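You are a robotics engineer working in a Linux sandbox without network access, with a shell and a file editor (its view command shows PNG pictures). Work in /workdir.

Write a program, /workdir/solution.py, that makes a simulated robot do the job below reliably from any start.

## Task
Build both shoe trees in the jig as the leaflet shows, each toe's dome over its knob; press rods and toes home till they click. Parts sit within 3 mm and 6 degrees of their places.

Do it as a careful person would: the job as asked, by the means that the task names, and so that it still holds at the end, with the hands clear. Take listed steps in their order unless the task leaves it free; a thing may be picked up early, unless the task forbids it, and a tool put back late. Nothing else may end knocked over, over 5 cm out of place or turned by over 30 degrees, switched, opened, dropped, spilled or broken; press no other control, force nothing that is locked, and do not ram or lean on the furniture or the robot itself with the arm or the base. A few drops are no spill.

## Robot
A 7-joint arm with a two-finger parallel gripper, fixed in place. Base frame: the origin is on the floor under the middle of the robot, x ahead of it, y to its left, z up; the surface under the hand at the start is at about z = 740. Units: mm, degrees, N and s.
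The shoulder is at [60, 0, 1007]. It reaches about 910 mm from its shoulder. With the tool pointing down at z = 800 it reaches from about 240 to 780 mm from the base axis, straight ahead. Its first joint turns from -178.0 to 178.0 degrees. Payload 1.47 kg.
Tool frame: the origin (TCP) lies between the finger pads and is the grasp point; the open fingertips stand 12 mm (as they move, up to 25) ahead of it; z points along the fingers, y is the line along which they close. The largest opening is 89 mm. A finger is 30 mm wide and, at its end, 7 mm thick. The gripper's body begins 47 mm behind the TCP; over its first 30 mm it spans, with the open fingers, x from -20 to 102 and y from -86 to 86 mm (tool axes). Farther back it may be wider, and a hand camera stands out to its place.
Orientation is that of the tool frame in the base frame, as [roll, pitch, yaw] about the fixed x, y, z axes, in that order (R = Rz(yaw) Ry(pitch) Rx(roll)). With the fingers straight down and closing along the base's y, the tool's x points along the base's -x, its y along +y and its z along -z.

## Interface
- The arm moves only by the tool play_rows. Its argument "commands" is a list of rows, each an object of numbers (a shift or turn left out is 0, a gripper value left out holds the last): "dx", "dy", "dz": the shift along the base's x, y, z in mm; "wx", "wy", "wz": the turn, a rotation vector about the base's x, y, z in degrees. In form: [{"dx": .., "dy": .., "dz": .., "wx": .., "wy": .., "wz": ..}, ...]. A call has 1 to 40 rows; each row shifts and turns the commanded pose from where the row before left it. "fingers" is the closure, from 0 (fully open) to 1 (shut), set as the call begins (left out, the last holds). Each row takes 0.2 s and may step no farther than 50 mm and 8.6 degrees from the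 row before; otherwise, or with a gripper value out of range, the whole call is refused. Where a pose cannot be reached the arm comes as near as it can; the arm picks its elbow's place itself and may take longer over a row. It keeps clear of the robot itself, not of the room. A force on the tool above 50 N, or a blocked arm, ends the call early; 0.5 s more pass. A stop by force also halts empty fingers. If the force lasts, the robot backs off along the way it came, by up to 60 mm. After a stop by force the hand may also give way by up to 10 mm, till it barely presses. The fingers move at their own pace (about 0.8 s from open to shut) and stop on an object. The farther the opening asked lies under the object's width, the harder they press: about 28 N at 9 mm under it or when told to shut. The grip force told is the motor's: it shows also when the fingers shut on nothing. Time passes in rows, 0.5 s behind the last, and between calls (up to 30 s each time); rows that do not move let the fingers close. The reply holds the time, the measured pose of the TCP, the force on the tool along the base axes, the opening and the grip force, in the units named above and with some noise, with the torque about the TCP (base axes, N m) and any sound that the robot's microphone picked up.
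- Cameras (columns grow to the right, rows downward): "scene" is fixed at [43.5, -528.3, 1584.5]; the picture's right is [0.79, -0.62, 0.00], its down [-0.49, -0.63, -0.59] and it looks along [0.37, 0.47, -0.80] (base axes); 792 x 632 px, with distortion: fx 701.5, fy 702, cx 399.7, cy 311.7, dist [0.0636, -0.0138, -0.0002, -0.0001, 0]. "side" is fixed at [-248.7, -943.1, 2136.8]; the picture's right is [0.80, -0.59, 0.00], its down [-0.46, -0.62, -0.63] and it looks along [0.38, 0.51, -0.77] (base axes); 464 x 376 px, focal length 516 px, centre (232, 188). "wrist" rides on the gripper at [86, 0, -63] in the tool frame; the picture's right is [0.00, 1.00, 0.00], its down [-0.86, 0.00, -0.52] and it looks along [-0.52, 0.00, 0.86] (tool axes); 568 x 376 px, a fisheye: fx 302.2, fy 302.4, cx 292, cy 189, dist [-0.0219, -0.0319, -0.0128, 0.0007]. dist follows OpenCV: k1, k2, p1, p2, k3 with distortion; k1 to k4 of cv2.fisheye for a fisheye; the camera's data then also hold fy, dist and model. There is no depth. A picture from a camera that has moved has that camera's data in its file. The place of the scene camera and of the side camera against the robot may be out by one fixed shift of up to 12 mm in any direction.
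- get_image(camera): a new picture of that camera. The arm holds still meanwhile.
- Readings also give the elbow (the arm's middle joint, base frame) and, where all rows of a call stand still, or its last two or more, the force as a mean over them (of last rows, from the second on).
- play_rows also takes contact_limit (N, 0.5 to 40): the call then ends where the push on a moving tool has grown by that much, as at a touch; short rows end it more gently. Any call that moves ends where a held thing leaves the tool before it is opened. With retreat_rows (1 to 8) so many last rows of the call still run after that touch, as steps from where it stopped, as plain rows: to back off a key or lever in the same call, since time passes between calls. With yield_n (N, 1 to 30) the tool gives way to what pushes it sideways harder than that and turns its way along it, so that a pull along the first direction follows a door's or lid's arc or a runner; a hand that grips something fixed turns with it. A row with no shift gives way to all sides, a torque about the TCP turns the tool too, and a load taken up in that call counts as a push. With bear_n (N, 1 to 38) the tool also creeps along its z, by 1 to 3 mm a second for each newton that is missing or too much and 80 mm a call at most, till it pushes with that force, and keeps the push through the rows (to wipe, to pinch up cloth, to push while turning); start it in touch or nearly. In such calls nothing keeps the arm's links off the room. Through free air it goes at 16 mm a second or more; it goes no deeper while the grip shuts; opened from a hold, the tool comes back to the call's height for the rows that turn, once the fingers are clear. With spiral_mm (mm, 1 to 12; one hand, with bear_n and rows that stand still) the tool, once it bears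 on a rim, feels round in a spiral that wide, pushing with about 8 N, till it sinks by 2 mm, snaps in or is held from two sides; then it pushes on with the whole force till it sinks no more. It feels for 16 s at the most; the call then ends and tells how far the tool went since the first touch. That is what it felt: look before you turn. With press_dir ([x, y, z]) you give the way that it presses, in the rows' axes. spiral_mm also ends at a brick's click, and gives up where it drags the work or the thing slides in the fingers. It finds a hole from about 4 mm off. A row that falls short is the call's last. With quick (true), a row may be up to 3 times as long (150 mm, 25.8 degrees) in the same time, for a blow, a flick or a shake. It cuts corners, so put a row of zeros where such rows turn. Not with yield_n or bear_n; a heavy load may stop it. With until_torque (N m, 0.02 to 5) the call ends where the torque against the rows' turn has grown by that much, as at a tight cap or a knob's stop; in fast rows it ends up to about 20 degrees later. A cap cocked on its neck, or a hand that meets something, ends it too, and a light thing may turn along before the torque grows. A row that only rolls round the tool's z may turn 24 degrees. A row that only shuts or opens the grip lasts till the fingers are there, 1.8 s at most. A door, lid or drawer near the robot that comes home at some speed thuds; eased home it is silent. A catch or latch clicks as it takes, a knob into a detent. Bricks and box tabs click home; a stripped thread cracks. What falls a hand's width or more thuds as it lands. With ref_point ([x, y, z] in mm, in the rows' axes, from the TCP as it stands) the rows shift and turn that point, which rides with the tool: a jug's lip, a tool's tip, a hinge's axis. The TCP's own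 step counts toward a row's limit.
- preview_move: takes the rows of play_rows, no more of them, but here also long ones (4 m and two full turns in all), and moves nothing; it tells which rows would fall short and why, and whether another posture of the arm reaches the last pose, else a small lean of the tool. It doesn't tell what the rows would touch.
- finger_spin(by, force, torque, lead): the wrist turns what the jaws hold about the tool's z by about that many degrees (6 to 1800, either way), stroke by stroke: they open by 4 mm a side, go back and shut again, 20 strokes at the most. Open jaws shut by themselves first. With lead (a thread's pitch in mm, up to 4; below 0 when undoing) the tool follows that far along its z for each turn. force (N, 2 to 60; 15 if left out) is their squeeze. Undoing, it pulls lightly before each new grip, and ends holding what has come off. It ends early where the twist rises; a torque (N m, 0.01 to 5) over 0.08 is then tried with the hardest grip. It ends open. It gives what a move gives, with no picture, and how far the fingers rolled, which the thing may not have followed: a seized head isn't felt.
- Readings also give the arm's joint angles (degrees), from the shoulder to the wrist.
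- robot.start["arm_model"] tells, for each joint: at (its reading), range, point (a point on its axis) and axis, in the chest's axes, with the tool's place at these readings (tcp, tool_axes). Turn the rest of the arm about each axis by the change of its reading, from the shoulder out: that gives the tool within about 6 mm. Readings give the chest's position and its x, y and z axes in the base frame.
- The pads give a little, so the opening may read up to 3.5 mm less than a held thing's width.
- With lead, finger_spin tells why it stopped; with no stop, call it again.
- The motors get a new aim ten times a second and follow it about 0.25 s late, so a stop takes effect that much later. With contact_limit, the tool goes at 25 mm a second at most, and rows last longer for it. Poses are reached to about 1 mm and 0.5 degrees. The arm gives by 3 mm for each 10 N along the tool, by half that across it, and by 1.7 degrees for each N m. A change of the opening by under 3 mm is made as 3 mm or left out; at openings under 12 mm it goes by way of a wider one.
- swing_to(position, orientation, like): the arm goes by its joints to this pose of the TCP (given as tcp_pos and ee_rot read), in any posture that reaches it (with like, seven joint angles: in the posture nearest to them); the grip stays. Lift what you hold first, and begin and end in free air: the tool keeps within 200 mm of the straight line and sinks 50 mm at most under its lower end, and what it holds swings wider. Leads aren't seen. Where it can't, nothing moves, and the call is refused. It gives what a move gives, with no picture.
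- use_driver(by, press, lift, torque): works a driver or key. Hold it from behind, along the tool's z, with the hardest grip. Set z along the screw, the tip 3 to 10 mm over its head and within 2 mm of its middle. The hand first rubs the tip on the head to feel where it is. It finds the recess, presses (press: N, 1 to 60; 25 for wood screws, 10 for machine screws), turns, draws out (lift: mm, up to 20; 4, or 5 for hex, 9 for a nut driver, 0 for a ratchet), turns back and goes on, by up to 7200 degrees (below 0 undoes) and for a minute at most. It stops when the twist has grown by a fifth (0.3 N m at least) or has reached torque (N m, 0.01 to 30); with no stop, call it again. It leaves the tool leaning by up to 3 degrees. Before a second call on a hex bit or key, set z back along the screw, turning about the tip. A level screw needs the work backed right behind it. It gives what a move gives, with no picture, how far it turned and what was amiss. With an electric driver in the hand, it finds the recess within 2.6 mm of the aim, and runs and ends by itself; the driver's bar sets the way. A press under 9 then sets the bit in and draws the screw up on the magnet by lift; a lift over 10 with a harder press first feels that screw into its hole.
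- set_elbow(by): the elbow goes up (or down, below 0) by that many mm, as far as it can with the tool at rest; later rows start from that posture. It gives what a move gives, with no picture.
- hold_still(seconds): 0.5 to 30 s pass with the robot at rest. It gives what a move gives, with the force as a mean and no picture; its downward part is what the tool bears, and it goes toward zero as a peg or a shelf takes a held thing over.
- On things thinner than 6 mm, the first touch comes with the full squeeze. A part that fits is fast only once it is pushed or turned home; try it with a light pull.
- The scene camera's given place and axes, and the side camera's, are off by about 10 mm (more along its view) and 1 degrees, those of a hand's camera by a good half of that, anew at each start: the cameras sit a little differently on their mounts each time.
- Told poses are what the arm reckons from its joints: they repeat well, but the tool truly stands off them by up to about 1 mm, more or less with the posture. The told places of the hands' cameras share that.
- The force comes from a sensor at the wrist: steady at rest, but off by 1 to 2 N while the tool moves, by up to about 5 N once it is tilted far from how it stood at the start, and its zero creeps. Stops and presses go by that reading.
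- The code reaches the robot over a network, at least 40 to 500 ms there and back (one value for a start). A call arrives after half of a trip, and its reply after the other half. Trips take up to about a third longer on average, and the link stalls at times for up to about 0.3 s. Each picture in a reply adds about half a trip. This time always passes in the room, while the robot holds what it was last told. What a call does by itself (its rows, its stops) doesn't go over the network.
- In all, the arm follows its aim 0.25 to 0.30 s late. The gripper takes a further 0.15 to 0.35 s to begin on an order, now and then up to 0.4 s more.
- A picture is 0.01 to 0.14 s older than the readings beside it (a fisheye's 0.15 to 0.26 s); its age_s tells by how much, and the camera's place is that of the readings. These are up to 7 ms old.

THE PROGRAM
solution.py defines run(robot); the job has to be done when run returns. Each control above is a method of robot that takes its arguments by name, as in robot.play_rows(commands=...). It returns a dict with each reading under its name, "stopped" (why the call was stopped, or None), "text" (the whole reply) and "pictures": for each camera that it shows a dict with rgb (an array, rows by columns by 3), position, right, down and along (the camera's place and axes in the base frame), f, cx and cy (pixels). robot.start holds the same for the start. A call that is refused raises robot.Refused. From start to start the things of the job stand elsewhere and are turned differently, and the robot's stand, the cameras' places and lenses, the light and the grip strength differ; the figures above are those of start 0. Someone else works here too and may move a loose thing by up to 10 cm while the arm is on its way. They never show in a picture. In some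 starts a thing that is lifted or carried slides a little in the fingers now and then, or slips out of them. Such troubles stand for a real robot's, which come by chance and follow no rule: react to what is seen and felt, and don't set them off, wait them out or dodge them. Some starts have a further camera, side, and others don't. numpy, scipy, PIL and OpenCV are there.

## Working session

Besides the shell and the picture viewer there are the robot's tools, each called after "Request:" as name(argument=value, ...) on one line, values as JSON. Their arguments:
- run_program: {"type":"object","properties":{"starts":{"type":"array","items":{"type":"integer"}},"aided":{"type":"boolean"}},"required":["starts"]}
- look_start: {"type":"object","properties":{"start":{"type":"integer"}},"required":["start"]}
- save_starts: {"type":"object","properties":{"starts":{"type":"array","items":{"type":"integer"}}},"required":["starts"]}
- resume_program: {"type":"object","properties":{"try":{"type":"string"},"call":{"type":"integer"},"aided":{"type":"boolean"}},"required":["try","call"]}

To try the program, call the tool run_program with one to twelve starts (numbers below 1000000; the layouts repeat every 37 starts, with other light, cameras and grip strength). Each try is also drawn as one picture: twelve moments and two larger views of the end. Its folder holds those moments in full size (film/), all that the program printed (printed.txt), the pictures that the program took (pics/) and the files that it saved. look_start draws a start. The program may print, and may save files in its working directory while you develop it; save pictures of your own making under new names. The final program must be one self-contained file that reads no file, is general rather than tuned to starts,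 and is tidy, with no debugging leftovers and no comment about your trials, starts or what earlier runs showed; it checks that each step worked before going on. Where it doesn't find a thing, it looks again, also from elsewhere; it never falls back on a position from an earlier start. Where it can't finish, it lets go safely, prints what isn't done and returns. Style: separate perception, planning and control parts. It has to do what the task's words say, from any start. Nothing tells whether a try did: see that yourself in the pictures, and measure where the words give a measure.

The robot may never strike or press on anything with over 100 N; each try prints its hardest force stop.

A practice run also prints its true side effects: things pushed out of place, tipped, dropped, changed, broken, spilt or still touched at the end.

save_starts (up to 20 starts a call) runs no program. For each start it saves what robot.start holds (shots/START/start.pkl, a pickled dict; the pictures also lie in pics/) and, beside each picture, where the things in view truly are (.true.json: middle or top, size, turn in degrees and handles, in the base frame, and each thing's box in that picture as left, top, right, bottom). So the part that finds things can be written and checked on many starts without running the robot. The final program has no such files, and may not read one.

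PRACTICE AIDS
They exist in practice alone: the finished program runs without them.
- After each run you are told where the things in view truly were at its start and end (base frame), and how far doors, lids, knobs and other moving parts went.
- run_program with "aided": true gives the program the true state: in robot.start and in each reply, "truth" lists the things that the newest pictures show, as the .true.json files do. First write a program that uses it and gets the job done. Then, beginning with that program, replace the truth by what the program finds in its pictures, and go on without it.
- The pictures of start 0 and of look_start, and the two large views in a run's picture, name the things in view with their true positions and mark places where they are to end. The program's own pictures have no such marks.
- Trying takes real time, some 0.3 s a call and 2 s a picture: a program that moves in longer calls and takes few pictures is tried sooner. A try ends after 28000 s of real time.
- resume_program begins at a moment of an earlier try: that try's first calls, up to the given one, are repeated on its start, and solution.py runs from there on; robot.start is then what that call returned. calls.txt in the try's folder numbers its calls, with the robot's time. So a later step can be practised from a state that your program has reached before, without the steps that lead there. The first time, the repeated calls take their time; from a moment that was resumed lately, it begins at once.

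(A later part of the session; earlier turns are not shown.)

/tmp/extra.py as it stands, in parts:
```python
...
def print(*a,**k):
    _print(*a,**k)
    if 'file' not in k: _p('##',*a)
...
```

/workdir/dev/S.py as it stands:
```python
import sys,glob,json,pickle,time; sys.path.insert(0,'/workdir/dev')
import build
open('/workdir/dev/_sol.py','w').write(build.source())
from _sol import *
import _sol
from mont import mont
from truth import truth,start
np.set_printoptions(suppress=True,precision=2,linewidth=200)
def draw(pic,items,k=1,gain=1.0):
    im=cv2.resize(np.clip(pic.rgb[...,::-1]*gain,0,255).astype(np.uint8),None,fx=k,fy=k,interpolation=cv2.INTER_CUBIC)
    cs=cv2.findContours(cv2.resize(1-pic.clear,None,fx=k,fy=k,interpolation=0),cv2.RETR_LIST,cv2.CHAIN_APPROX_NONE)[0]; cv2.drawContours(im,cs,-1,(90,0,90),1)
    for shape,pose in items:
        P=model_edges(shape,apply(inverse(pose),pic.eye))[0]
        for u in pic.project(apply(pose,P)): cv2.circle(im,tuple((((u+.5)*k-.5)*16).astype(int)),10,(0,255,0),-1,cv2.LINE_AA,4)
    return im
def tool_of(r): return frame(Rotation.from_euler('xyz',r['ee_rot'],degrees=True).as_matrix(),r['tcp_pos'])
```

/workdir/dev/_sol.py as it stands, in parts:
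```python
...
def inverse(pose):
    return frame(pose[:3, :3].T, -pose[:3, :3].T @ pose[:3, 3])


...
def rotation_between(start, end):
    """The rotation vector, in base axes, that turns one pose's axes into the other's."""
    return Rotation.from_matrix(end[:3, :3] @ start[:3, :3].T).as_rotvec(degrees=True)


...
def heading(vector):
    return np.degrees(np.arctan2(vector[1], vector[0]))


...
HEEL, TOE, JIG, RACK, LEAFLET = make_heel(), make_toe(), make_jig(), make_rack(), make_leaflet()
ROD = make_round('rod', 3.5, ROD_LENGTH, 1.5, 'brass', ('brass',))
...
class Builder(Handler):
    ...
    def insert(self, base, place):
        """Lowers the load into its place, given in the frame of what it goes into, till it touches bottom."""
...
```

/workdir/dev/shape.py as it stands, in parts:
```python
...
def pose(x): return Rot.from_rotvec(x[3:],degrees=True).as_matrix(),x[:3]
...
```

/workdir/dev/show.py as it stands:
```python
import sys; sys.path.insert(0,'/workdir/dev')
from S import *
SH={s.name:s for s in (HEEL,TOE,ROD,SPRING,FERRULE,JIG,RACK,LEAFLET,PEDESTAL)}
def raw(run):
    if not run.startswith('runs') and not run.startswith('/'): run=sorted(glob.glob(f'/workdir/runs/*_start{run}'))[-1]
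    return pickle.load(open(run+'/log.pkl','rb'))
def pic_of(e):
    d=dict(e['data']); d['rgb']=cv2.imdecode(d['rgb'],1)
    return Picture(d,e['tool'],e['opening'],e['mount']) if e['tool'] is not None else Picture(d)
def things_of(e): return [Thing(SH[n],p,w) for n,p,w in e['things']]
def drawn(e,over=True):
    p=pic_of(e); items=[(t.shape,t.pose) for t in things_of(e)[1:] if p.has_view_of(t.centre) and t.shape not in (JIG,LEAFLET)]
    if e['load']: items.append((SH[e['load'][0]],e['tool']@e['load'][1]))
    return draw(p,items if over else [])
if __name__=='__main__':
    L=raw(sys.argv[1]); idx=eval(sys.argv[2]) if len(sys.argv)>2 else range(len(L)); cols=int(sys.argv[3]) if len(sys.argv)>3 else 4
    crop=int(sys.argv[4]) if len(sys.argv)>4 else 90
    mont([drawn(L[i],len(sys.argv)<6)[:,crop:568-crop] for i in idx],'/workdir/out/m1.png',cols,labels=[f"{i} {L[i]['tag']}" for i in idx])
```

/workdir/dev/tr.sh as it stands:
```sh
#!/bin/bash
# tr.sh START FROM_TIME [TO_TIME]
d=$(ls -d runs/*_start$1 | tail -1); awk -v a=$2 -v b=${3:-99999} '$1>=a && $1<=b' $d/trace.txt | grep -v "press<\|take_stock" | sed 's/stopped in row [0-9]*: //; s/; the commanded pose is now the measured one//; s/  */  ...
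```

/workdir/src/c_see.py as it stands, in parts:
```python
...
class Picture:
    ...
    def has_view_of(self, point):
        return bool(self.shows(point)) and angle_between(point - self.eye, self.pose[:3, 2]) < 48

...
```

Request:
run_program(starts=[67,68,69,70,71,72,73])

```text
start 67: the program ran to its end; ended at 920 s after 445 calls; force stops 0; side effects: none; picture: runs/026_start67/film.png
truly, at the start (base frame, mm): heel block middle [723.0, 67.0, 775.0], turned -69.0 degrees; coil spring middle [568.0, -237.0, 790.0], turned 122.0 degrees; spring ferrule middle [716.0, -4.0, 746.0], turned 64.0 degrees; coil spring middle [589.0, -271.0, 790.0], turned 122.0 degrees; spring ferrule middle [470.0, -137.0, 746.0], turned -166.0 degrees; heel block middle [471.0, 236.0, 775.0], turned -122.0 degrees; coil spring middle [610.0, -305.0, 790.0], turned 122.0 degrees; spring ferrule middle [432.0, 111.0, 746.0], turned -17.0 degrees; coil spring middle [631.0, -339.0, 790.0], turned 122.0 degrees; spring ferrule middle [642.0, -153.0, 746.0], turned -95.0 degrees; brass rod middle [609.0, -212.0, 799.0], turned 122.0 degrees; brass rod middle [630.0, -246.0, 799.0], turned 122.0 degrees; toe block middle [689.0, 513.0, 755.0], turned -112.0 degrees; brass rod middle [651.0, -280.0, 799.0], turned 122.0 degrees; brass rod middle [672.0, -314.0, 799.0], turned 122.0 degrees; toe block middle [685.0, 373.0, 755.0], turned 139.0 degrees
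truly, at the end (base frame, mm): heel block middle [591.0, 126.0, 791.0], turned -90.0 degrees; coil spring middle [601.0, 140.0, 848.0], turned 179.0 degrees; spring ferrule middle [601.0, 140.0, 877.0], turned 80.0 degrees; coil spring middle [600.0, 113.0, 848.0], turned -93.0 degrees; spring ferrule middle [601.0, 112.0, 877.0], turned -133.0 degrees; heel block middle [591.0, -24.0, 791.0], turned -91.0 degrees; coil spring middle [600.0, -39.0, 848.0], turned 133.0 degrees; spring ferrule middle [601.0, -10.0, 877.0], turned -41.0 degrees; coil spring middle [600.0, -10.0, 848.0], turned -17.0 degrees; spring ferrule middle [600.0, -39.0, 877.0], turned -53.0 degrees; brass rod middle [600.0, 112.0, 855.0], turned 16.0 degrees; brass rod middle [600.0, -38.0, 855.0], turned -166.0 degrees; toe block middle [598.0, 126.0, 946.0], turned -91.0 degrees; brass rod middle [600.0, -10.0, 855.0], turned -46.0 degrees; brass rod middle [600.0, 140.0, 855.0], turned -60.0 degrees; toe block middle [598.0, -24.0, 946.0], turned -94.0 degrees
Both shoe trees are built.

start 68: the program ran to its end; ended at 845 s after 436 calls; force stops 0; side effects: none; picture: runs/026_start68/film.png
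truly, at the start (base frame, mm): heel block middle [274.0, -175.0, 775.0], turned 65.0 degrees; coil spring middle [416.0, -403.0, 790.0], turned 98.0 degrees; spring ferrule middle [551.0, -177.0, 746.0], turned 53.0 degrees; coil spring middle [422.0, -443.0, 790.0], turned 98.0 degrees; spring ferrule middle [572.0, -446.0, 746.0], turned 167.0 degrees; heel block middle [326.0, -57.0, 775.0], turned -115.0 degrees; coil spring middle [428.0, -483.0, 790.0], turned 98.0 degrees; spring ferrule middle [617.0, -167.0, 746.0], turned 7.0 degrees; coil spring middle [433.0, -522.0, 790.0], turned 98.0 degrees; spring ferrule middle [292.0, -509.0, 746.0], turned -85.0 degrees; brass rod middle [464.0, -397.0, 799.0], turned 98.0 degrees; brass rod middle [470.0, -436.0, 799.0], turned 98.0 degrees; toe block middle [476.0, 102.0, 755.0], turned 39.0 degrees; brass rod middle [475.0, -476.0, 799.0], turned 98.0 degrees; brass rod middle [481.0, -516.0, 799.0], turned 98.0 degrees; toe block middle [531.0, 347.0, 755.0], turned 99.0 degrees
truly, at the end (base frame, mm): heel block middle [440.0, -75.0, 791.0], turned -89.0 degrees; coil spring middle [451.0, -239.0, 848.0], turned 147.0 degrees; coil spring middle [450.0, -90.0, 848.0], turned 150.0 degrees; spring ferrule middle [451.0, -211.0, 877.0], turned -147.0 degrees; heel block middle [441.0, -225.0, 791.0], turned -90.0 degrees; coil spring middle [449.0, -61.0, 848.0], turned 15.0 degrees; coil spring middle [451.0, -211.0, 848.0], turned 131.0 degrees; spring ferrule middle [450.0, -61.0, 877.0], turned -171.0 degrees; brass rod middle [450.0, -89.0, 855.0], turned 1.0 degrees; brass rod middle [450.0, -211.0, 855.0], turned -43.0 degrees; toe block middle [448.0, -225.0, 946.0], turned -90.0 degrees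; brass rod middle [451.0, -239.0, 855.0], turned -59.0 degrees; brass rod middle [449.0, -61.0, 855.0], turned -13.0 degrees; toe block middle [447.0, -75.0, 946.0], turned -89.0 degrees; shoe tree jig middle [450.0, -150.0, 765.0], turned -90.0 degrees
Trouble with a ferrule: it was not between the fingers.
Both shoe trees are built.

start 69: the program ran to its end; ended at 954 s after 417 calls; force stops 0; side effects: none; picture: runs/026_start69/film.png
truly, at the start (base frame, mm): heel block middle [344.0, 264.0, 775.0], turned -96.0 degrees; coil spring middle [486.0, -163.0, 790.0], turned 99.0 degrees; spring ferrule middle [287.0, -174.0, 746.0], turned 156.0 degrees; coil spring middle [492.0, -202.0, 790.0], turned 99.0 degrees; spring ferrule middle [346.0, 75.0, 746.0], turned -2.0 degrees; heel block middle [523.0, 452.0, 775.0], turned -112.0 degrees; coil spring middle [499.0, -242.0, 790.0], turned 99.0 degrees; spring ferrule middle [290.0, 105.0, 746.0], turned -36.0 degrees; coil spring middle [505.0, -281.0, 790.0], turned 99.0 degrees; spring ferrule middle [296.0, -122.0, 746.0], turned -98.0 degrees; brass rod middle [533.0, -155.0, 799.0], turned 99.0 degrees; brass rod middle [540.0, -195.0, 799.0], turned 99.0 degrees; toe block middle [608.0, 26.0, 755.0], turned -95.0 degrees; brass rod middle [546.0, -234.0, 799.0], turned 99.0 degrees; brass rod middle [552.0, -274.0, 799.0], turned 99.0 degrees; toe block middle [588.0, 198.0, 755.0], turned 149.0 degrees
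truly, at the end (base frame, mm): heel block middle [441.0, -25.0, 791.0], turned -89.0 degrees; coil spring middle [451.0, 140.0, 848.0], turned -30.0 degrees; spring ferrule middle [451.0, -11.0, 877.0], turned 67.0 degrees; coil spring middle [451.0, 112.0, 848.0], turned 119.0 degrees; spring ferrule middle [450.0, -39.0, 877.0], turned -75.0 degrees; heel block middle [441.0, 126.0, 791.0], turned -90.0 degrees; coil spring middle [451.0, -38.0, 848.0], turned 87.0 degrees; spring ferrule middle [451.0, 140.0, 877.0], turned 20.0 degrees; coil spring middle [450.0, -10.0, 848.0], turned 138.0 degrees; spring ferrule middle [451.0, 113.0, 877.0], turned -158.0 degrees; brass rod middle [450.0, -11.0, 855.0], turned -44.0 degrees; brass rod middle [450.0, 112.0, 855.0], turned 15.0 degrees; toe block middle [448.0, 126.0, 946.0], turned -90.0 degrees; brass rod middle [450.0, -39.0, 855.0], turned 122.0 degrees; brass rod middle [450.0, 140.0, 855.0], turned -30.0 degrees; toe block middle [448.0, -25.0, 946.0], turned -89.0 degrees
Both shoe trees are built.

start 70: the program ran to its end; ended at 926 s after 458 calls; force stops 0; side effects: none; picture: runs/026_start70/film.png
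truly, at the start (base frame, mm): heel block middle [383.0, 216.0, 775.0], turned -5.0 degrees; coil spring middle [534.0, 193.0, 790.0], turned 137.0 degrees; spring ferrule middle [515.0, 6.0, 746.0], turned -144.0 degrees; coil spring middle [563.0, 165.0, 790.0], turned 137.0 degrees; spring ferrule middle [443.0, 178.0, 746.0], turned 85.0 degrees; heel block middle [258.0, 487.0, 775.0], turned 25.0 degrees; coil spring middle [592.0, 138.0, 790.0], turned 137.0 degrees; spring ferrule middle [547.0, 77.0, 746.0], turned 97.0 degrees; coil spring middle [621.0, 110.0, 790.0], turned 137.0 degrees; spring ferrule middle [606.0, 310.0, 746.0], turned -20.0 degrees; brass rod middle [567.0, 228.0, 799.0], turned 137.0 degrees; brass rod middle [596.0, 200.0, 799.0], turned 137.0 degrees; toe block middle [91.0, 519.0, 755.0], turned -112.0 degrees; brass rod middle [625.0, 173.0, 799.0], turned 137.0 degrees; brass rod middle [654.0, 145.0, 799.0], turned 137.0 degrees; toe block middle [269.0, 687.0, 755.0], turned 1.0 degrees
truly, at the end (base frame, mm): heel block middle [365.0, 400.0, 791.0], turned -46.0 degrees; coil spring middle [381.0, 396.0, 848.0], turned -2.0 degrees; coil spring middle [361.0, 416.0, 848.0], turned -16.0 degrees; heel block middle [470.0, 295.0, 791.0], turned -46.0 degrees; coil spring middle [486.0, 292.0, 848.0], turned -48.0 degrees; coil spring middle [467.0, 311.0, 848.0], turned 30.0 degrees; brass rod middle [467.0, 311.0, 855.0], turned 0.0 degrees; brass rod middle [487.0, 291.0, 855.0], turned 15.0 degrees; toe block middle [369.0, 405.0, 946.0], turned -46.0 degrees; brass rod middle [381.0, 396.0, 855.0], turned 30.0 degrees; brass rod middle [361.0, 416.0, 855.0], turned -165.0 degrees; toe block middle [475.0, 300.0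, 946.0], turned -46.0 degrees; shoe tree jig middle [424.0, 354.0, 765.0], turned -45.0 degrees; rod holder middle [593.0, 169.0, 760.0], turned -43.0 degrees
Trouble with a heel: it was not between the fingers.
Both shoe trees are built.

start 71: the program ran to its end; ended at 981 s after 515 calls; force stops 0; side effects: none; picture: runs/026_start71/film.png
truly, at the start (base frame, mm): heel block middle [684.0, 28.0, 775.0], turned 160.0 degrees; coil spring middle [564.0, -229.0, 790.0], turned 92.0 degrees; spring ferrule middle [361.0, -256.0, 746.0], turned 159.0 degrees; coil spring middle [566.0, -269.0, 790.0], turned 92.0 degrees; spring ferrule middle [442.0, -247.0, 746.0], turned 64.0 degrees; heel block middle [502.0, 413.0, 775.0], turned -60.0 degrees; coil spring middle [567.0, -309.0, 790.0], turned 92.0 degrees; spring ferrule middle [387.0, -96.0, 746.0], turned -120.0 degrees; coil spring middle [568.0, -349.0, 790.0], turned 92.0 degrees; spring ferrule middle [717.0, -203.0, 746.0], turned 94.0 degrees; brass rod middle [612.0, -228.0, 799.0], turned 92.0 degrees; brass rod middle [614.0, -268.0, 799.0], turned 92.0 degrees; toe block middle [384.0, 1.0, 755.0], turned -57.0 degrees; brass rod middle [615.0, -308.0, 799.0], turned 92.0 degrees; brass rod middle [616.0, -348.0, 799.0], turned 92.0 degrees; toe block middle [718.0, 179.0, 755.0], turned 149.0 degrees
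truly, at the end (base frame, mm): heel block middle [540.0, 25.0, 791.0], turned -88.0 degrees; coil spring middle [551.0, -138.0, 848.0], turned 128.0 degrees; spring ferrule middle [551.0, -110.0, 877.0], turned -160.0 degrees; coil spring middle [549.0, 39.0, 848.0], turned -79.0 degrees; spring ferrule middle [551.0, 12.0, 877.0], turned 161.0 degrees; heel block middle [541.0, -124.0, 791.0], turned -91.0 degrees; coil spring middle [550.0, 12.0, 848.0], turned 93.0 degrees; coil spring middle [551.0, -110.0, 848.0], turned 97.0 degrees; spring ferrule middle [551.0, -138.0, 877.0], turned -86.0 degrees; brass rod middle [551.0, -111.0, 855.0], turned 135.0 degrees; brass rod middle [550.0, -139.0, 855.0], turned 179.0 degrees; toe block middle [548.0, -125.0, 946.0], turned -90.0 degrees; brass rod middle [550.0, 11.0, 855.0], turned -118.0 degrees; brass rod middle [549.0, 39.0, 855.0], turned -26.0 degrees; toe block middle [547.0, 25.0, 946.0], turned -87.0 degrees; shoe tree jig middle [550.0, -50.0, 765.0], turned -90.0 degrees
Trouble with a toe: it slipped in the fingers.
Both shoe trees are built.

start 72: the program ran to its end; ended at 998 s after 532 calls; force stops 0; side effects: none; picture: runs/026_start72/film.png
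truly, at the start (base frame, mm): heel block middle [221.0, 431.0, 775.0], turned 21.0 degrees; coil spring middle [591.0, 197.0, 790.0], turned 140.0 degrees; spring ferrule middle [653.0, 284.0, 746.0], turned 37.0 degrees; coil spring middle [622.0, 171.0, 790.0], turned 140.0 degrees; spring ferrule middle [508.0, 129.0, 746.0], turned -61.0 degrees; heel block middle [266.0, 299.0, 775.0], turned 84.0 degrees; coil spring middle [652.0, 145.0, 790.0], turned 140.0 degrees; spring ferrule middle [418.0, 93.0, 746.0], turned 104.0 degrees; coil spring middle [683.0, 119.0, 790.0], turned 140.0 degrees; spring ferrule middle [419.0, 205.0, 746.0], turned 146.0 degrees; brass rod middle [623.0, 233.0, 799.0], turned 140.0 degrees; brass rod middle [653.0, 208.0, 799.0], turned 140.0 degrees; toe block middle [339.0, 537.0, 755.0], turned -155.0 degrees; brass rod middle [684.0, 182.0, 799.0], turned 140.0 degrees; brass rod middle [714.0, 156.0, 799.0], turned 140.0 degrees; toe block middle [211.0, 662.0, 755.0], turned -42.0 degrees
truly, at the end (base frame, mm): heel block middle [400.0, 365.0, 791.0], turned -45.0 degrees; coil spring middle [503.0, 275.0, 848.0], turned -30.0 degrees; spring ferrule middle [396.0, 382.0, 877.0], turned 145.0 degrees; coil spring middle [416.0, 363.0, 848.0], turned 131.0 degrees; spring ferrule middle [503.0, 274.0, 877.0], turned -36.0 degrees; heel block middle [507.0, 258.0, 791.0], turned -43.0 degrees; coil spring middle [397.0, 382.0, 848.0], turned 39.0 degrees; spring ferrule middle [523.0, 256.0, 877.0], turned 151.0 degrees; coil spring middle [524.0, 256.0, 848.0], turned -166.0 degrees; spring ferrule middle [416.0, 362.0, 877.0], turned 166.0 degrees; brass rod middle [416.0, 362.0, 855.0], turned -15.0 degrees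; brass rod middle [503.0, 274.0, 855.0], turned 0.0 degrees; toe block middle [405.0, 370.0, 946.0], turned -45.0 degrees; brass rod middle [523.0, 255.0, 855.0], turned 1.0 degrees; brass rod middle [397.0, 382.0, 855.0], turned -165.0 degrees; toe block middle [511.0, 263.0, 946.0], turned -43.0 degrees
Trouble with a heel: it was not between the fingers.
Trouble with a toe: it did not go in.
Both shoe trees are built.

start 73: the program ran to its end; ended at 984 s after 442 calls; force stops 0; side effects: st ferrule3 on the floor; picture: runs/026_start73/film.png
truly, at the start (base frame, mm): heel block middle [177.0, 312.0, 775.0], turned 121.0 degrees; coil spring middle [607.0, 198.0, 790.0], turned 131.0 degrees; spring ferrule middle [393.0, 119.0, 746.0], turned 174.0 degrees; coil spring middle [634.0, 168.0, 790.0], turned 131.0 degrees; spring ferrule middle [565.0, 363.0, 746.0], turned -131.0 degrees; heel block middle [139.0, 541.0, 775.0], turned -167.0 degrees; coil spring middle [660.0, 138.0, 790.0], turned 131.0 degrees; spring ferrule middle [623.0, 301.0, 746.0], turned 98.0 degrees; coil spring middle [686.0, 107.0, 790.0], turned 131.0 degrees; spring ferrule middle [409.0, 167.0, 746.0], turned -131.0 degrees; brass rod middle [643.0, 229.0, 799.0], turned 131.0 degrees; brass rod middle [670.0, 199.0, 799.0], turned 131.0 degrees; toe block middle [398.0, 548.0, 755.0], turned 92.0 degrees; brass rod middle [696.0, 169.0, 799.0], turned 131.0 degrees; brass rod middle [722.0, 139.0, 799.0], turned 131.0 degrees; toe block middle [265.0, 657.0, 755.0], turned 127.0 degrees
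truly, at the end (base frame, mm): heel block middle [435.0, 259.0, 791.0], turned -46.0 degrees; coil spring middle [346.0, 361.0, 848.0], turned 13.0 degrees; spring ferrule middle [346.0, 362.0, 877.0], turned 142.0 degrees; coil spring middle [327.0, 381.0, 848.0], turned 164.0 degrees; spring ferrule middle [432.0, 276.0, 877.0], turned 94.0 degrees; heel block middle [330.0, 364.0, 791.0], turned -46.0 degrees; coil spring middle [432.0, 275.0, 848.0], turned -32.0 degrees; spring ferrule middle [452.0, 257.0, 877.0], turned 113.0 degrees; coil spring middle [452.0, 256.0, 848.0], turned -17.0 degrees; spring ferrule middle [783.0, -226.0, 7.0], turned 10.0 degrees; brass rod middle [452.0, 256.0, 855.0], turned 15.0 degrees; brass rod middle [346.0, 361.0, 855.0], turned -15.0 degrees; toe block middle [398.0, 548.0, 755.0], turned 92.0 degrees; brass rod middle [432.0, 276.0, 855.0], turned 179.0 degrees; brass rod middle [326.0, 381.0, 855.0], turned -119.0 degrees; toe block middle [265.0, 657.0, 755.0], turned 127.0 degrees
Trouble with a rod: it slipped in the fingers.
Trouble with a ferrule: it slipped in the fingers.
Stopped, as no more ferrules are to be found. Not done: the ferrules, toes.
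```

```bash
cd /workdir; grep -n "##" runs/026_start7[0-3]/trace.txt runs/026_start68/trace.txt | cut -c1-120; t=$(grep "Trouble with a ferrule" runs/026_start73/trace.txt | cut -d' ' -f1); W=200 dev/tr.sh 73 $((t-30)) $((t+12))
```

```text
runs/026_start70/trace.txt:37:103 ## Trouble with a heel: it was not between the fingers.
runs/026_start70/trace.txt:295:922 ## Both shoe trees are built.
runs/026_start71/trace.txt:248:695 ## Trouble with a toe: it slipped in the fingers.
runs/026_start71/trace.txt:333:976 ## Both shoe trees are built.
runs/026_start72/trace.txt:28:65 ## Trouble with a heel: it was not between the fingers.
runs/026_start72/trace.txt:318:913 ## Trouble with a toe: it did not go in.
runs/026_start72/trace.txt:341:993 ## Both shoe trees are built.
runs/026_start73/trace.txt:114:344 ## Trouble with a rod: it slipped in the fingers.
runs/026_start73/trace.txt:221:759 ## Trouble with a ferrule: it slipped in the fingers.
runs/026_start73/trace.txt:296:978 ## Stopped, as no more ferrules are to be found. Not done: the ferrules, toes.
runs/026_start68/trace.txt:203:590 ## Trouble with a ferrule: it was not between the fingers.
runs/026_start68/trace.txt:275:838 ## Both shoe trees are built.
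729 feel<insert [432.7 275.8 896.8] F [0.2 0.2 0.2] w 16.0 TOUCH 
729 inserted [-0.2 -0.5 -0.5] w 16.0 tilt 0.1
733 #82 confirm<is_seen ferrule [ 0.1 0.2 -0.3 -0. 0. 0. -0.2] 0.89 28
733 approach ferrule [408.6 166.9 745.9] cost 1.7 final True w 16 z [-0. -0. -1.]
743 #83 confirm<approach ferrule [ 0. 0.4 -0. -0. 0. 0. -0. ] 1.0 35
751 #84 confirm<take ferrule [ 0.2 -0. 0. -0. -0. 0. -0.1] 0.96 55
754 set_opening<grip [408.3 167.4 766.3] F [ 0.2 0.1 -0.3] w 15.2 
756 #85 inspect<take ferrule [-0.1 -0. -0.1 -0. -0. 0. -0.1] 1.0 20
756 #85 inspect<take ferrule [-0.1 -0. -0.1 -0. -0. 0. -0.1] 1.0 20
759 travel<insert [400.5 192. 954.7] F [ 0. -0.1 -0.6] w 0.0 the held thing left the tool thud 
759 !travel it slipped in the fingers [346.1 361. 947.9] [-0. -0. -1.]
759 ## Trouble with a ferrule: it slipped in the fingers.
761 is_empty<recover [400.5 192. 954.7] F [ 0. 0. -0.5] w 0.0 thud, thud 
```

View /workdir/runs/026_start73/film.png

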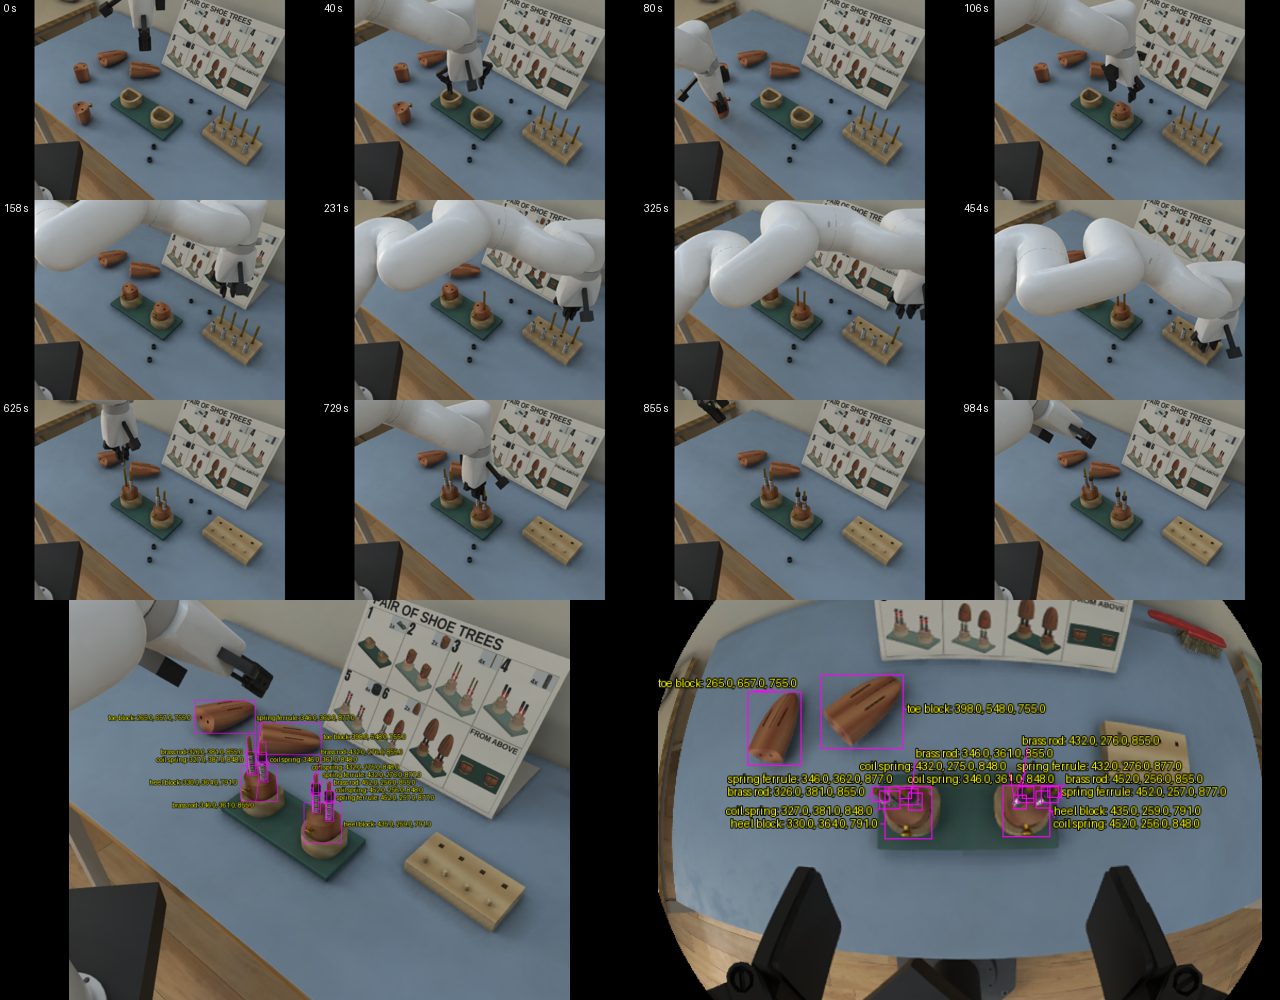

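```bash
cd /workdir && W=170 dev/tr.sh 68 575 605 | grep -v explain; echo; W=170 dev/tr.sh 70 88 118| grep -v explain; echo;  W=170 dev/tr.sh 72 52 80| grep -v explain; echo; W=170 dev/tr.sh 72 765 993 | grep -v explain
```

```text
580 #76 confirm<approach ferrule [-0.6 0.6 -0. -0. 0. 0. -0.2] 1.0 31
587 #77 confirm<take ferrule [ 0.8 -0.2 0. -0. -0. 0. 0. ] 0.04 46
590 ## Trouble with a ferrule: it was not between the fingers.
603 #79 confirm<search rack [-0. 0.7 -0.1 0. -0. -0.2 -0.4] 0.93 239

88 #15 confirm<is_seen heel [ 0.3 0.1 -0.1 -0.1 0.1 0.9 -0.1] 0.98 110
88 approach heel [383.7 222.6 775.1] cost 0.0 final True w 54 z [-0. 0. -1.]
92 #16 confirm<approach heel [-0.1 0.1 -0.1 -0. 0. 0.1 -0.2] 0.98 158
100 #17 confirm<take heel [0. 0. 0. 0. 0. 0. 0.] 0.0 208
103 ## Trouble with a heel: it was not between the fingers.
113 #19 confirm<search rack [ 0.1 0.2 -0. -0. -0. 0.2 -0.2] 0.97 190
113 #19 confirm<search ferrule [ 0.2 0. -0. -0. 0. 0. -0.2] 1.0 28
113 #19 confirm<search ferrule [-0.2 -0.1 -0. -0. -0. 0. -0.1] 1.0 16
113 #19 confirm<search ferrule [ 0.3 0.2 -0. -0. 0. -0. -0.1] 1.0 16
113 #19 confirm<search ferrule [ 0.3 -0.2 -0. -0. 0. 0. 0.1] 1.0 37

56 #11 confirm<approach heel [ 0.5 0.1 0. -0. -0. -0.2 -0.2] 0.99 159
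60 feel<take [217.2 444. 827. ] F [ 0.3 -0.1 0.2] w 72.0 TOUCH 
62 #12 confirm<take heel [0. 0. 0. 0. 0. 0. 0.] 0.0 202
65 ## Trouble with a heel: it was not between the fingers.
77 #14 confirm<search toe [ 0.2 -0.1 0.9 0.1 -0.1 -0.1 -0.2] 0.93 333
77 #14 confirm<search toe [ 0.2 0.1 -0.2 -0.1 1.4 0.3 -0.1] 1.0 126
77 #14 confirm<search heel [ 0.3 -0.8 0.1 -0. 0. 0.6 -0.3] 0.99 170

770 #98 confirm<take toe [ 0.3 0.4 0.1 0.2 0. 0.2 -0. ] 0.82 235
772 set_opening<grip [341.2 529.3 770.8] F [-0.2 -0.1 0.2] w 76.3 
774 #99 inspect<take toe [-0.2 0.9 0.5 -0.2 0.1 -0.2 -0. ] 0.89 215
774 #99 inspect<take toe [-0.2 0.9 0.5 -0.2 0.1 -0.2 -0. ] 0.9 215
774 put_down [357.5 600.2 740. ] [ 0. -0. 1.] z [ 0.9 -0.2 -0.3]
783 #100 inspect<put_down toe [ 0.1 -0.1 0.2 0.2 -0.1 0.2 -0. ] 0.93 212
783 #100 inspect<put_down toe [ 0.1 -0.1 0.2 0.1 -0.1 0.3 -0. ] 0.93 212
788 feel<put_down [345.6 602.8 796.7] F [-0.1 -0.2 0.7] w 76.3 TOUCH 
792 approach toe [360.5 599.5 803. ] cost 0.0 final True w 74 z [ 0. -0. -1.]
802 #101 confirm<approach toe [-0.3 0.6 -0.2 0. -0. 0.3 -0.1] 0.99 297
809 #102 confirm<take toe [-0.3 -0.1 -0.1 -0.1 -0.3 -0.1 0.1] 0.99 364
811 set_opening<grip [349.2 601.8 822.9] F [-0.5 -0.8 3.4] w 71.6 
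813 #103 inspect<take toe [ 0.2 0.6 0.3 0.3 -0.5 0.3 0.1] 1.0 301
813 #103 inspect<take toe [ 0.2 0.6 0.3 0.3 -0.5 0.3 0.1] 1.0 301
819 #104 inspect<insert toe [ 0.1 0. -0.1 0. 0.2 -0.1 0.1] 0.99 299
819 #104 inspect<insert toe [ 0.1 0. -0.1 0. 0.2 -0.1 0.1] 0.99 299
823 feel<insert [412.4 378.8 996. ] F [-0.1 -0.3 0.2] w 71.6 TOUCH 
825 #105 inspect<insert toe [-0.1 0. 0.1 -0.1 -0.4 -0. 0.1] 0.99 301
825 #105 inspect<insert toe [-0.1 0. 0.1 -0.1 -0.4 -0. 0.1] 0.99 301
829 feel<insert [412. 377.8 995.9] F [-0.1 -0.1 0.1] w 71.6 TOUCH 
830 #106 inspect<insert toe [-0.1 -0. -0.1 0. -0.6 -0. 0.1] 0.99 303
830 #106 inspect<insert toe [-0.1 -0. -0.1 0. -0.6 -0. 0.1] 0.99 303
834 feel<insert [409.7 376.4 996. ] F [-0.1 0. 0.2] w 71.6 TOUCH 
836 #107 inspect<insert toe [ 0. 0. -0.1 -0.1 -0.4 0. 0.1] 0.99 303
836 #107 inspect<insert toe [ 0. 0. -0.1 -0.1 -0.4 0. 0.1] 0.99 303
840 feel<insert [413.4 379.5 996. ] F [-0.1 -0.2 0. ] w 71.6 TOUCH 
842 #108 inspect<insert toe [-0. -0. -0. 0. -0.3 -0. 0.1] 0.99 303
842 #108 inspect<insert toe [-0. -0. -0. 0. -0.3 -0. 0.1] 0.99 303
846 feel<insert [408.7 375.1 995.9] F [-0.1 -0.1 0.1] w 71.6 TOUCH 
848 #109 inspect<insert toe [ 0. -0. -0. -0. 0. 0.1 0.1] 0.99 303
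848 #109 inspect<insert toe [ 0. -0. -0. -0. 0. 0.1 0.1] 0.99 303
852 feel<insert [414.9 380.9 995.8] F [-0.2 0. 0.1] w 71.6 TOUCH 
854 #110 inspect<insert toe [-0.1 0. -0.1 -0. -0.5 -0.2 0.1] 0.99 302
854 #110 inspect<insert toe [-0.1 0. -0.1 -0. -0.5 -0.2 0.1] 0.99 302
858 feel<insert [412.1 375.7 995.7] F [ 0.1 -0.2 -0.4] w 71.6 TOUCH 
859 #111 inspect<insert toe [-0. 0. -0.1 -0.1 -0.6 0.1 0.1] 0.99 301
859 #111 inspect<insert toe [-0. 0. -0.1 -0.1 -0.6 0.1 0.1] 0.99 301
863 feel<insert [410.5 379.3 995.6] F [-0.3 -0.1 0.1] w 71.6 TOUCH 
865 #112 inspect<insert toe [ 0. 0. -0. 0.1 -0.2 -0.1 0.1] 0.99 301
865 #112 inspect<insert toe [-0. 0. -0. 0.1 -0.2 -0.1 0.1] 0.99 301
869 feel<insert [406.2 373.3 995.2] F [-0.1 -0.3 0.1] w 71.6 TOUCH 
871 #113 inspect<insert toe [-0. -0. -0. 0. -0.3 0.1 0.1] 0.99 301
871 #113 inspect<insert toe [-0. -0. -0. 0. -0.2 0.1 0.1] 0.99 301
875 feel<insert [416.4 381.4 994.8] F [ 0. -0.4 0. ] w 71.6 TOUCH 
877 #114 inspect<insert toe [-0.1 -0.1 -0.3 -0.1 -1.5 0. 0.1] 0.99 302
877 #114 inspect<insert toe [-0.1 -0.1 -0.3 -0.1 -1.5 0. 0.1] 0.99 302
881 feel<insert [404.5 371.6 995.3] F [-0.1 -0.4 0.1] w 71.6 TOUCH 
883 #115 inspect<insert toe [ 0. 0. 0. -0.1 0. 0. 0.1] 0.99 302
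883 #115 inspect<insert toe [ 0. 0. 0. -0.1 0. 0. 0.1] 0.99 302
888 feel<insert [417.3 382.8 994.8] F [ 0.3 -0.3 0.3] w 71.6 TOUCH 
889 #116 inspect<insert toe [-0. -0. -0.2 -0. -1. -0. 0.1] 0.99 303
889 #116 inspect<insert toe [-0. -0. -0.2 -0. -1. -0. 0.1] 0.99 304
893 feel<insert [410.6 373.4 995.1] F [-0.1 -0.3 0.2] w 71.6 TOUCH 
895 #117 inspect<insert toe [-0. 0. 0.1 -0.1 -0. 0.1 0.1] 0.99 304
895 #117 inspect<insert toe [-0. 0. 0.1 -0.1 -0. 0.1 0.1] 0.99 304
899 feel<insert [410.7 379.9 994.9] F [ 0.1 -0.3 0. ] w 71.6 TOUCH 
901 #118 inspect<insert toe [-0. 0.1 0. -0. -0.5 -0.1 0.1] 0.99 305
901 #118 inspect<insert toe [-0. 0.1 0. -0. -0.5 -0.1 0.1] 0.99 305
905 feel<insert [407.3 376.5 994.9] F [ 0.1 -0.5 0.2] w 71.6 TOUCH 
907 #119 inspect<insert toe [-0. -0. 0.1 -0. 0. 0.1 0.1] 0.97 305
907 #119 inspect<insert toe [-0. -0. 0.1 -0. 0. 0.1 0.1] 0.97 305
912 feel<insert [414. 376.5 992.1] F [ 0.5 -0.3 0.3] w 71.6 TOUCH 
913 ## Trouble with a toe: it did not go in.
918 put_down [262.2 498.6 740. ] [0. 0. 1.] z [ 0.1 -0. -1. ]
928 feel<put_down [268.1 496. 823. ] F [ 0. -0.5 0.6] w 71.6 TOUCH 
953 approach toe [260.2 500.5 802.9] cost 0.0 final True w 74 z [ 0. -0. -1.]
958 #125 confirm<approach toe [-0. -0.4 -0.1 0. -0. -0.6 -0.1] 0.99 294
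965 #126 confirm<take toe [-0.1 -0.1 -0.2 0.2 0.1 0.1 0.1] 0.99 362
967 set_opening<grip [269.1 495.2 822.7] F [ 0. -0.4 0.1] w 71.6 
969 #127 inspect<take toe [ 0.3 0.3 1.4 2.1 -0.5 -0.5 0.2] 0.99 303
969 #127 inspect<take toe [ 0.3 0.3 1.4 2.1 -0.5 -0.5 0.1] 0.99 304
974 #128 inspect<insert toe [-0. 0.1 -0. -0.1 -0. -0.1 0.1] 0.97 304
974 #128 inspect<insert toe [-0. 0.1 -0. -0.1 -0. -0.1 0.1] 0.98 304
984 feel<insert [411.5 379.1 968.5] F [-0.1 -0.7 0.3] w 71.3 TOUCH 
984 inserted [ 0. -1.1 0.8] w 71.3 tilt 0.1
993 #129 confirm<is_seen toe [-0. -0.5 -0.1 0.1 -0.2 0.3 -0.2] 0.94 292
993 #130 confirm<is_seen toe [ 0.1 0.1 0.4 -0.1 0. -0.4 0.1] 0.89 223
993 #131 confirm<is_seen toe [-0. -0. 0.1 0. -0. 0.1 -0.2] 0.95 292
993 ## Both shoe trees are built.
```

```bash
cd /workdir && cat > /tmp/t3.py <<'E'
import sys; sys.path.insert(0,'/workdir/dev')
from show import *
L=raw('72'); ims=[]
for i in (104,105,110,128):
    e=L[i]; p=pic_of(e)
    items=[(t.shape,t.pose) for t in things_of(e)[1:] if t.shape in (ROD,HEEL) and p.has_view_of(t.centre)]+[(TOE,e['tool']@e['load'][1])]
    a=draw(p,items,3,1.5); b=draw(p,[],3,1.5)
    s=np.s_[250:800,640:1120]; ims.append(np.vstack([a[s],b[s]]))
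    print(i,e['load'][1][:3,3],rotation_between(np.eye(4),inverse(e['load'][1])),[ (t.pose[:3,3].round(1),round(heading(t.pose[:,0]),1)) for t in things_of(e) if t.shape is HEEL], heading((e['tool']@e['load'][1])[:,0]))
cv2.imwrite('out/m1.png',np.hstack(ims))
E
python3 /tmp/t3.py; grep -n "confirm<insert heel\|inserted" runs/026_start72/trace.txt | cut -c1-140
```

```text
104 [-8.66  0.58 83.04] [ 127.47 -126.56    0.71] [(array([513.3, 265. , 826.3]), np.float64(136.7)), (array([406.5, 372.2, 826.5]), np.float64(134.4))] 134.1878278306008
105 [-8.39  0.59 82.98] [ 127.42 -126.77    0.5 ] [(array([513.3, 265. , 826.3]), np.float64(136.7)), (array([406.5, 372.2, 826.5]), np.float64(134.4))] 134.40715159465975
110 [-10.42   0.8   82.81] [ 126.64 -125.96    2.62] [(array([513.3, 265. , 826.3]), np.float64(136.7)), (array([406.5, 372.2, 826.5]), np.float64(134.4))] 134.39526666415716
128 [-7.74 -1.66 84.18] [ 125.75 -126.35   -1.8 ] [(array([513.3, 265. , 826.3]), np.float64(136.7)), (array([406.5, 372.2, 826.5]), np.float64(134.4))] 134.06289332021973
44:125  inserted [ 0.1 -0.3  0.1] w 53.6 tilt 0.2
56:160  inserted [ 0.2 -0.2  0.4] w 53.6 tilt 0.1
67:192   #31 confirm<insert heel [-0.1 -0.   0.  -0.  -0.  -0.2 -0.1] 0.94 99
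69:202  inserted [ 0.5 -0.7  1.2] w 6.8 tilt 0.1
85:243   #36 confirm<insert heel [-0.1 -0.2  0.  -0.   0.   0.6 -0.1] 0.91 81
87:253  inserted [-0.4  0.1  0.9] w 6.8 tilt 0.3
102:289   #41 confirm<insert heel [-0.3  0.1  0.  -0.  -0.  -0.1 -0.2] 0.89 97
104:299  inserted [ 0.4 -0.3  0.9] w 6.8 tilt 0.2
118:332   #46 confirm<insert heel [-0.4 -0.6 -0.  -0.   0.  -0.3 -0.2] 0.95 87
120:342  inserted [ 0.3 -0.7  0.5] w 6.8 tilt 0.2
135:372   #51 confirm<insert heel [ 0.1 -0.3 -0.   0.  -0.   1.1 -0. ] 0.96 53
137:385  inserted [ 0.  -0.4 -0.6] w 13.3 tilt 0.1
148:413   #56 confirm<insert heel [ 0.2  0.2  0.   0.  -0.   0.6 -0. ] 0.74 71
150:426  inserted [-0.2 -0.1 -0.7] w 13.7 tilt 0.2
161:456   #61 confirm<insert heel [ 0.1  0.6 -0.   0.  -0.   0.7 -0.4] 0.93 64
163:468  inserted [-0.3 -0.1 -0.8] w 13.3 tilt 0.2
174:498   #66 confirm<insert heel [ 0.2  0.1 -0.   0.  -0.  -0.6 -0.1] 0.84 67
176:512  inserted [-0.4 -0.2 -3.7] w 13.0 tilt 0.2
186:538   #71 confirm<insert heel [-0.1 -0.1 -0.   0.  -0.   0.5 -0.2] 0.92 78
188:549  inserted [ 0.  -0.6 -0.5] w 15.5 tilt 0.4
198:571   #76 confirm<insert heel [-0.  -0.1 -0.  -0.  -0.  -0.3 -0.2] 0.88 70
200:582  inserted [ 0.1  0.1 -0.7] w 15.8 tilt 0.3
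210:605   #81 confirm<insert heel [ 0.4  0.3 -0.  -0.   0.  -0.2  0. ] 0.88 55
212:616  inserted [ 0.3 -0.8 -0.7] w 15.5 tilt 0.0
222:640   #86 confirm<insert heel [-0.4 -0.1 -0.  -0.  -0.  -0.2 -0.1] 0.87 76
224:651  inserted [ 0.1 -0.5 -0.5] w 15.8 tilt 0.2
245:741  inserted [-0.7 -0.3  1.2] w 70.6 tilt 0.2
332:984  inserted [ 0.  -1.1  0.8] w 71.3 tilt 0.1
```

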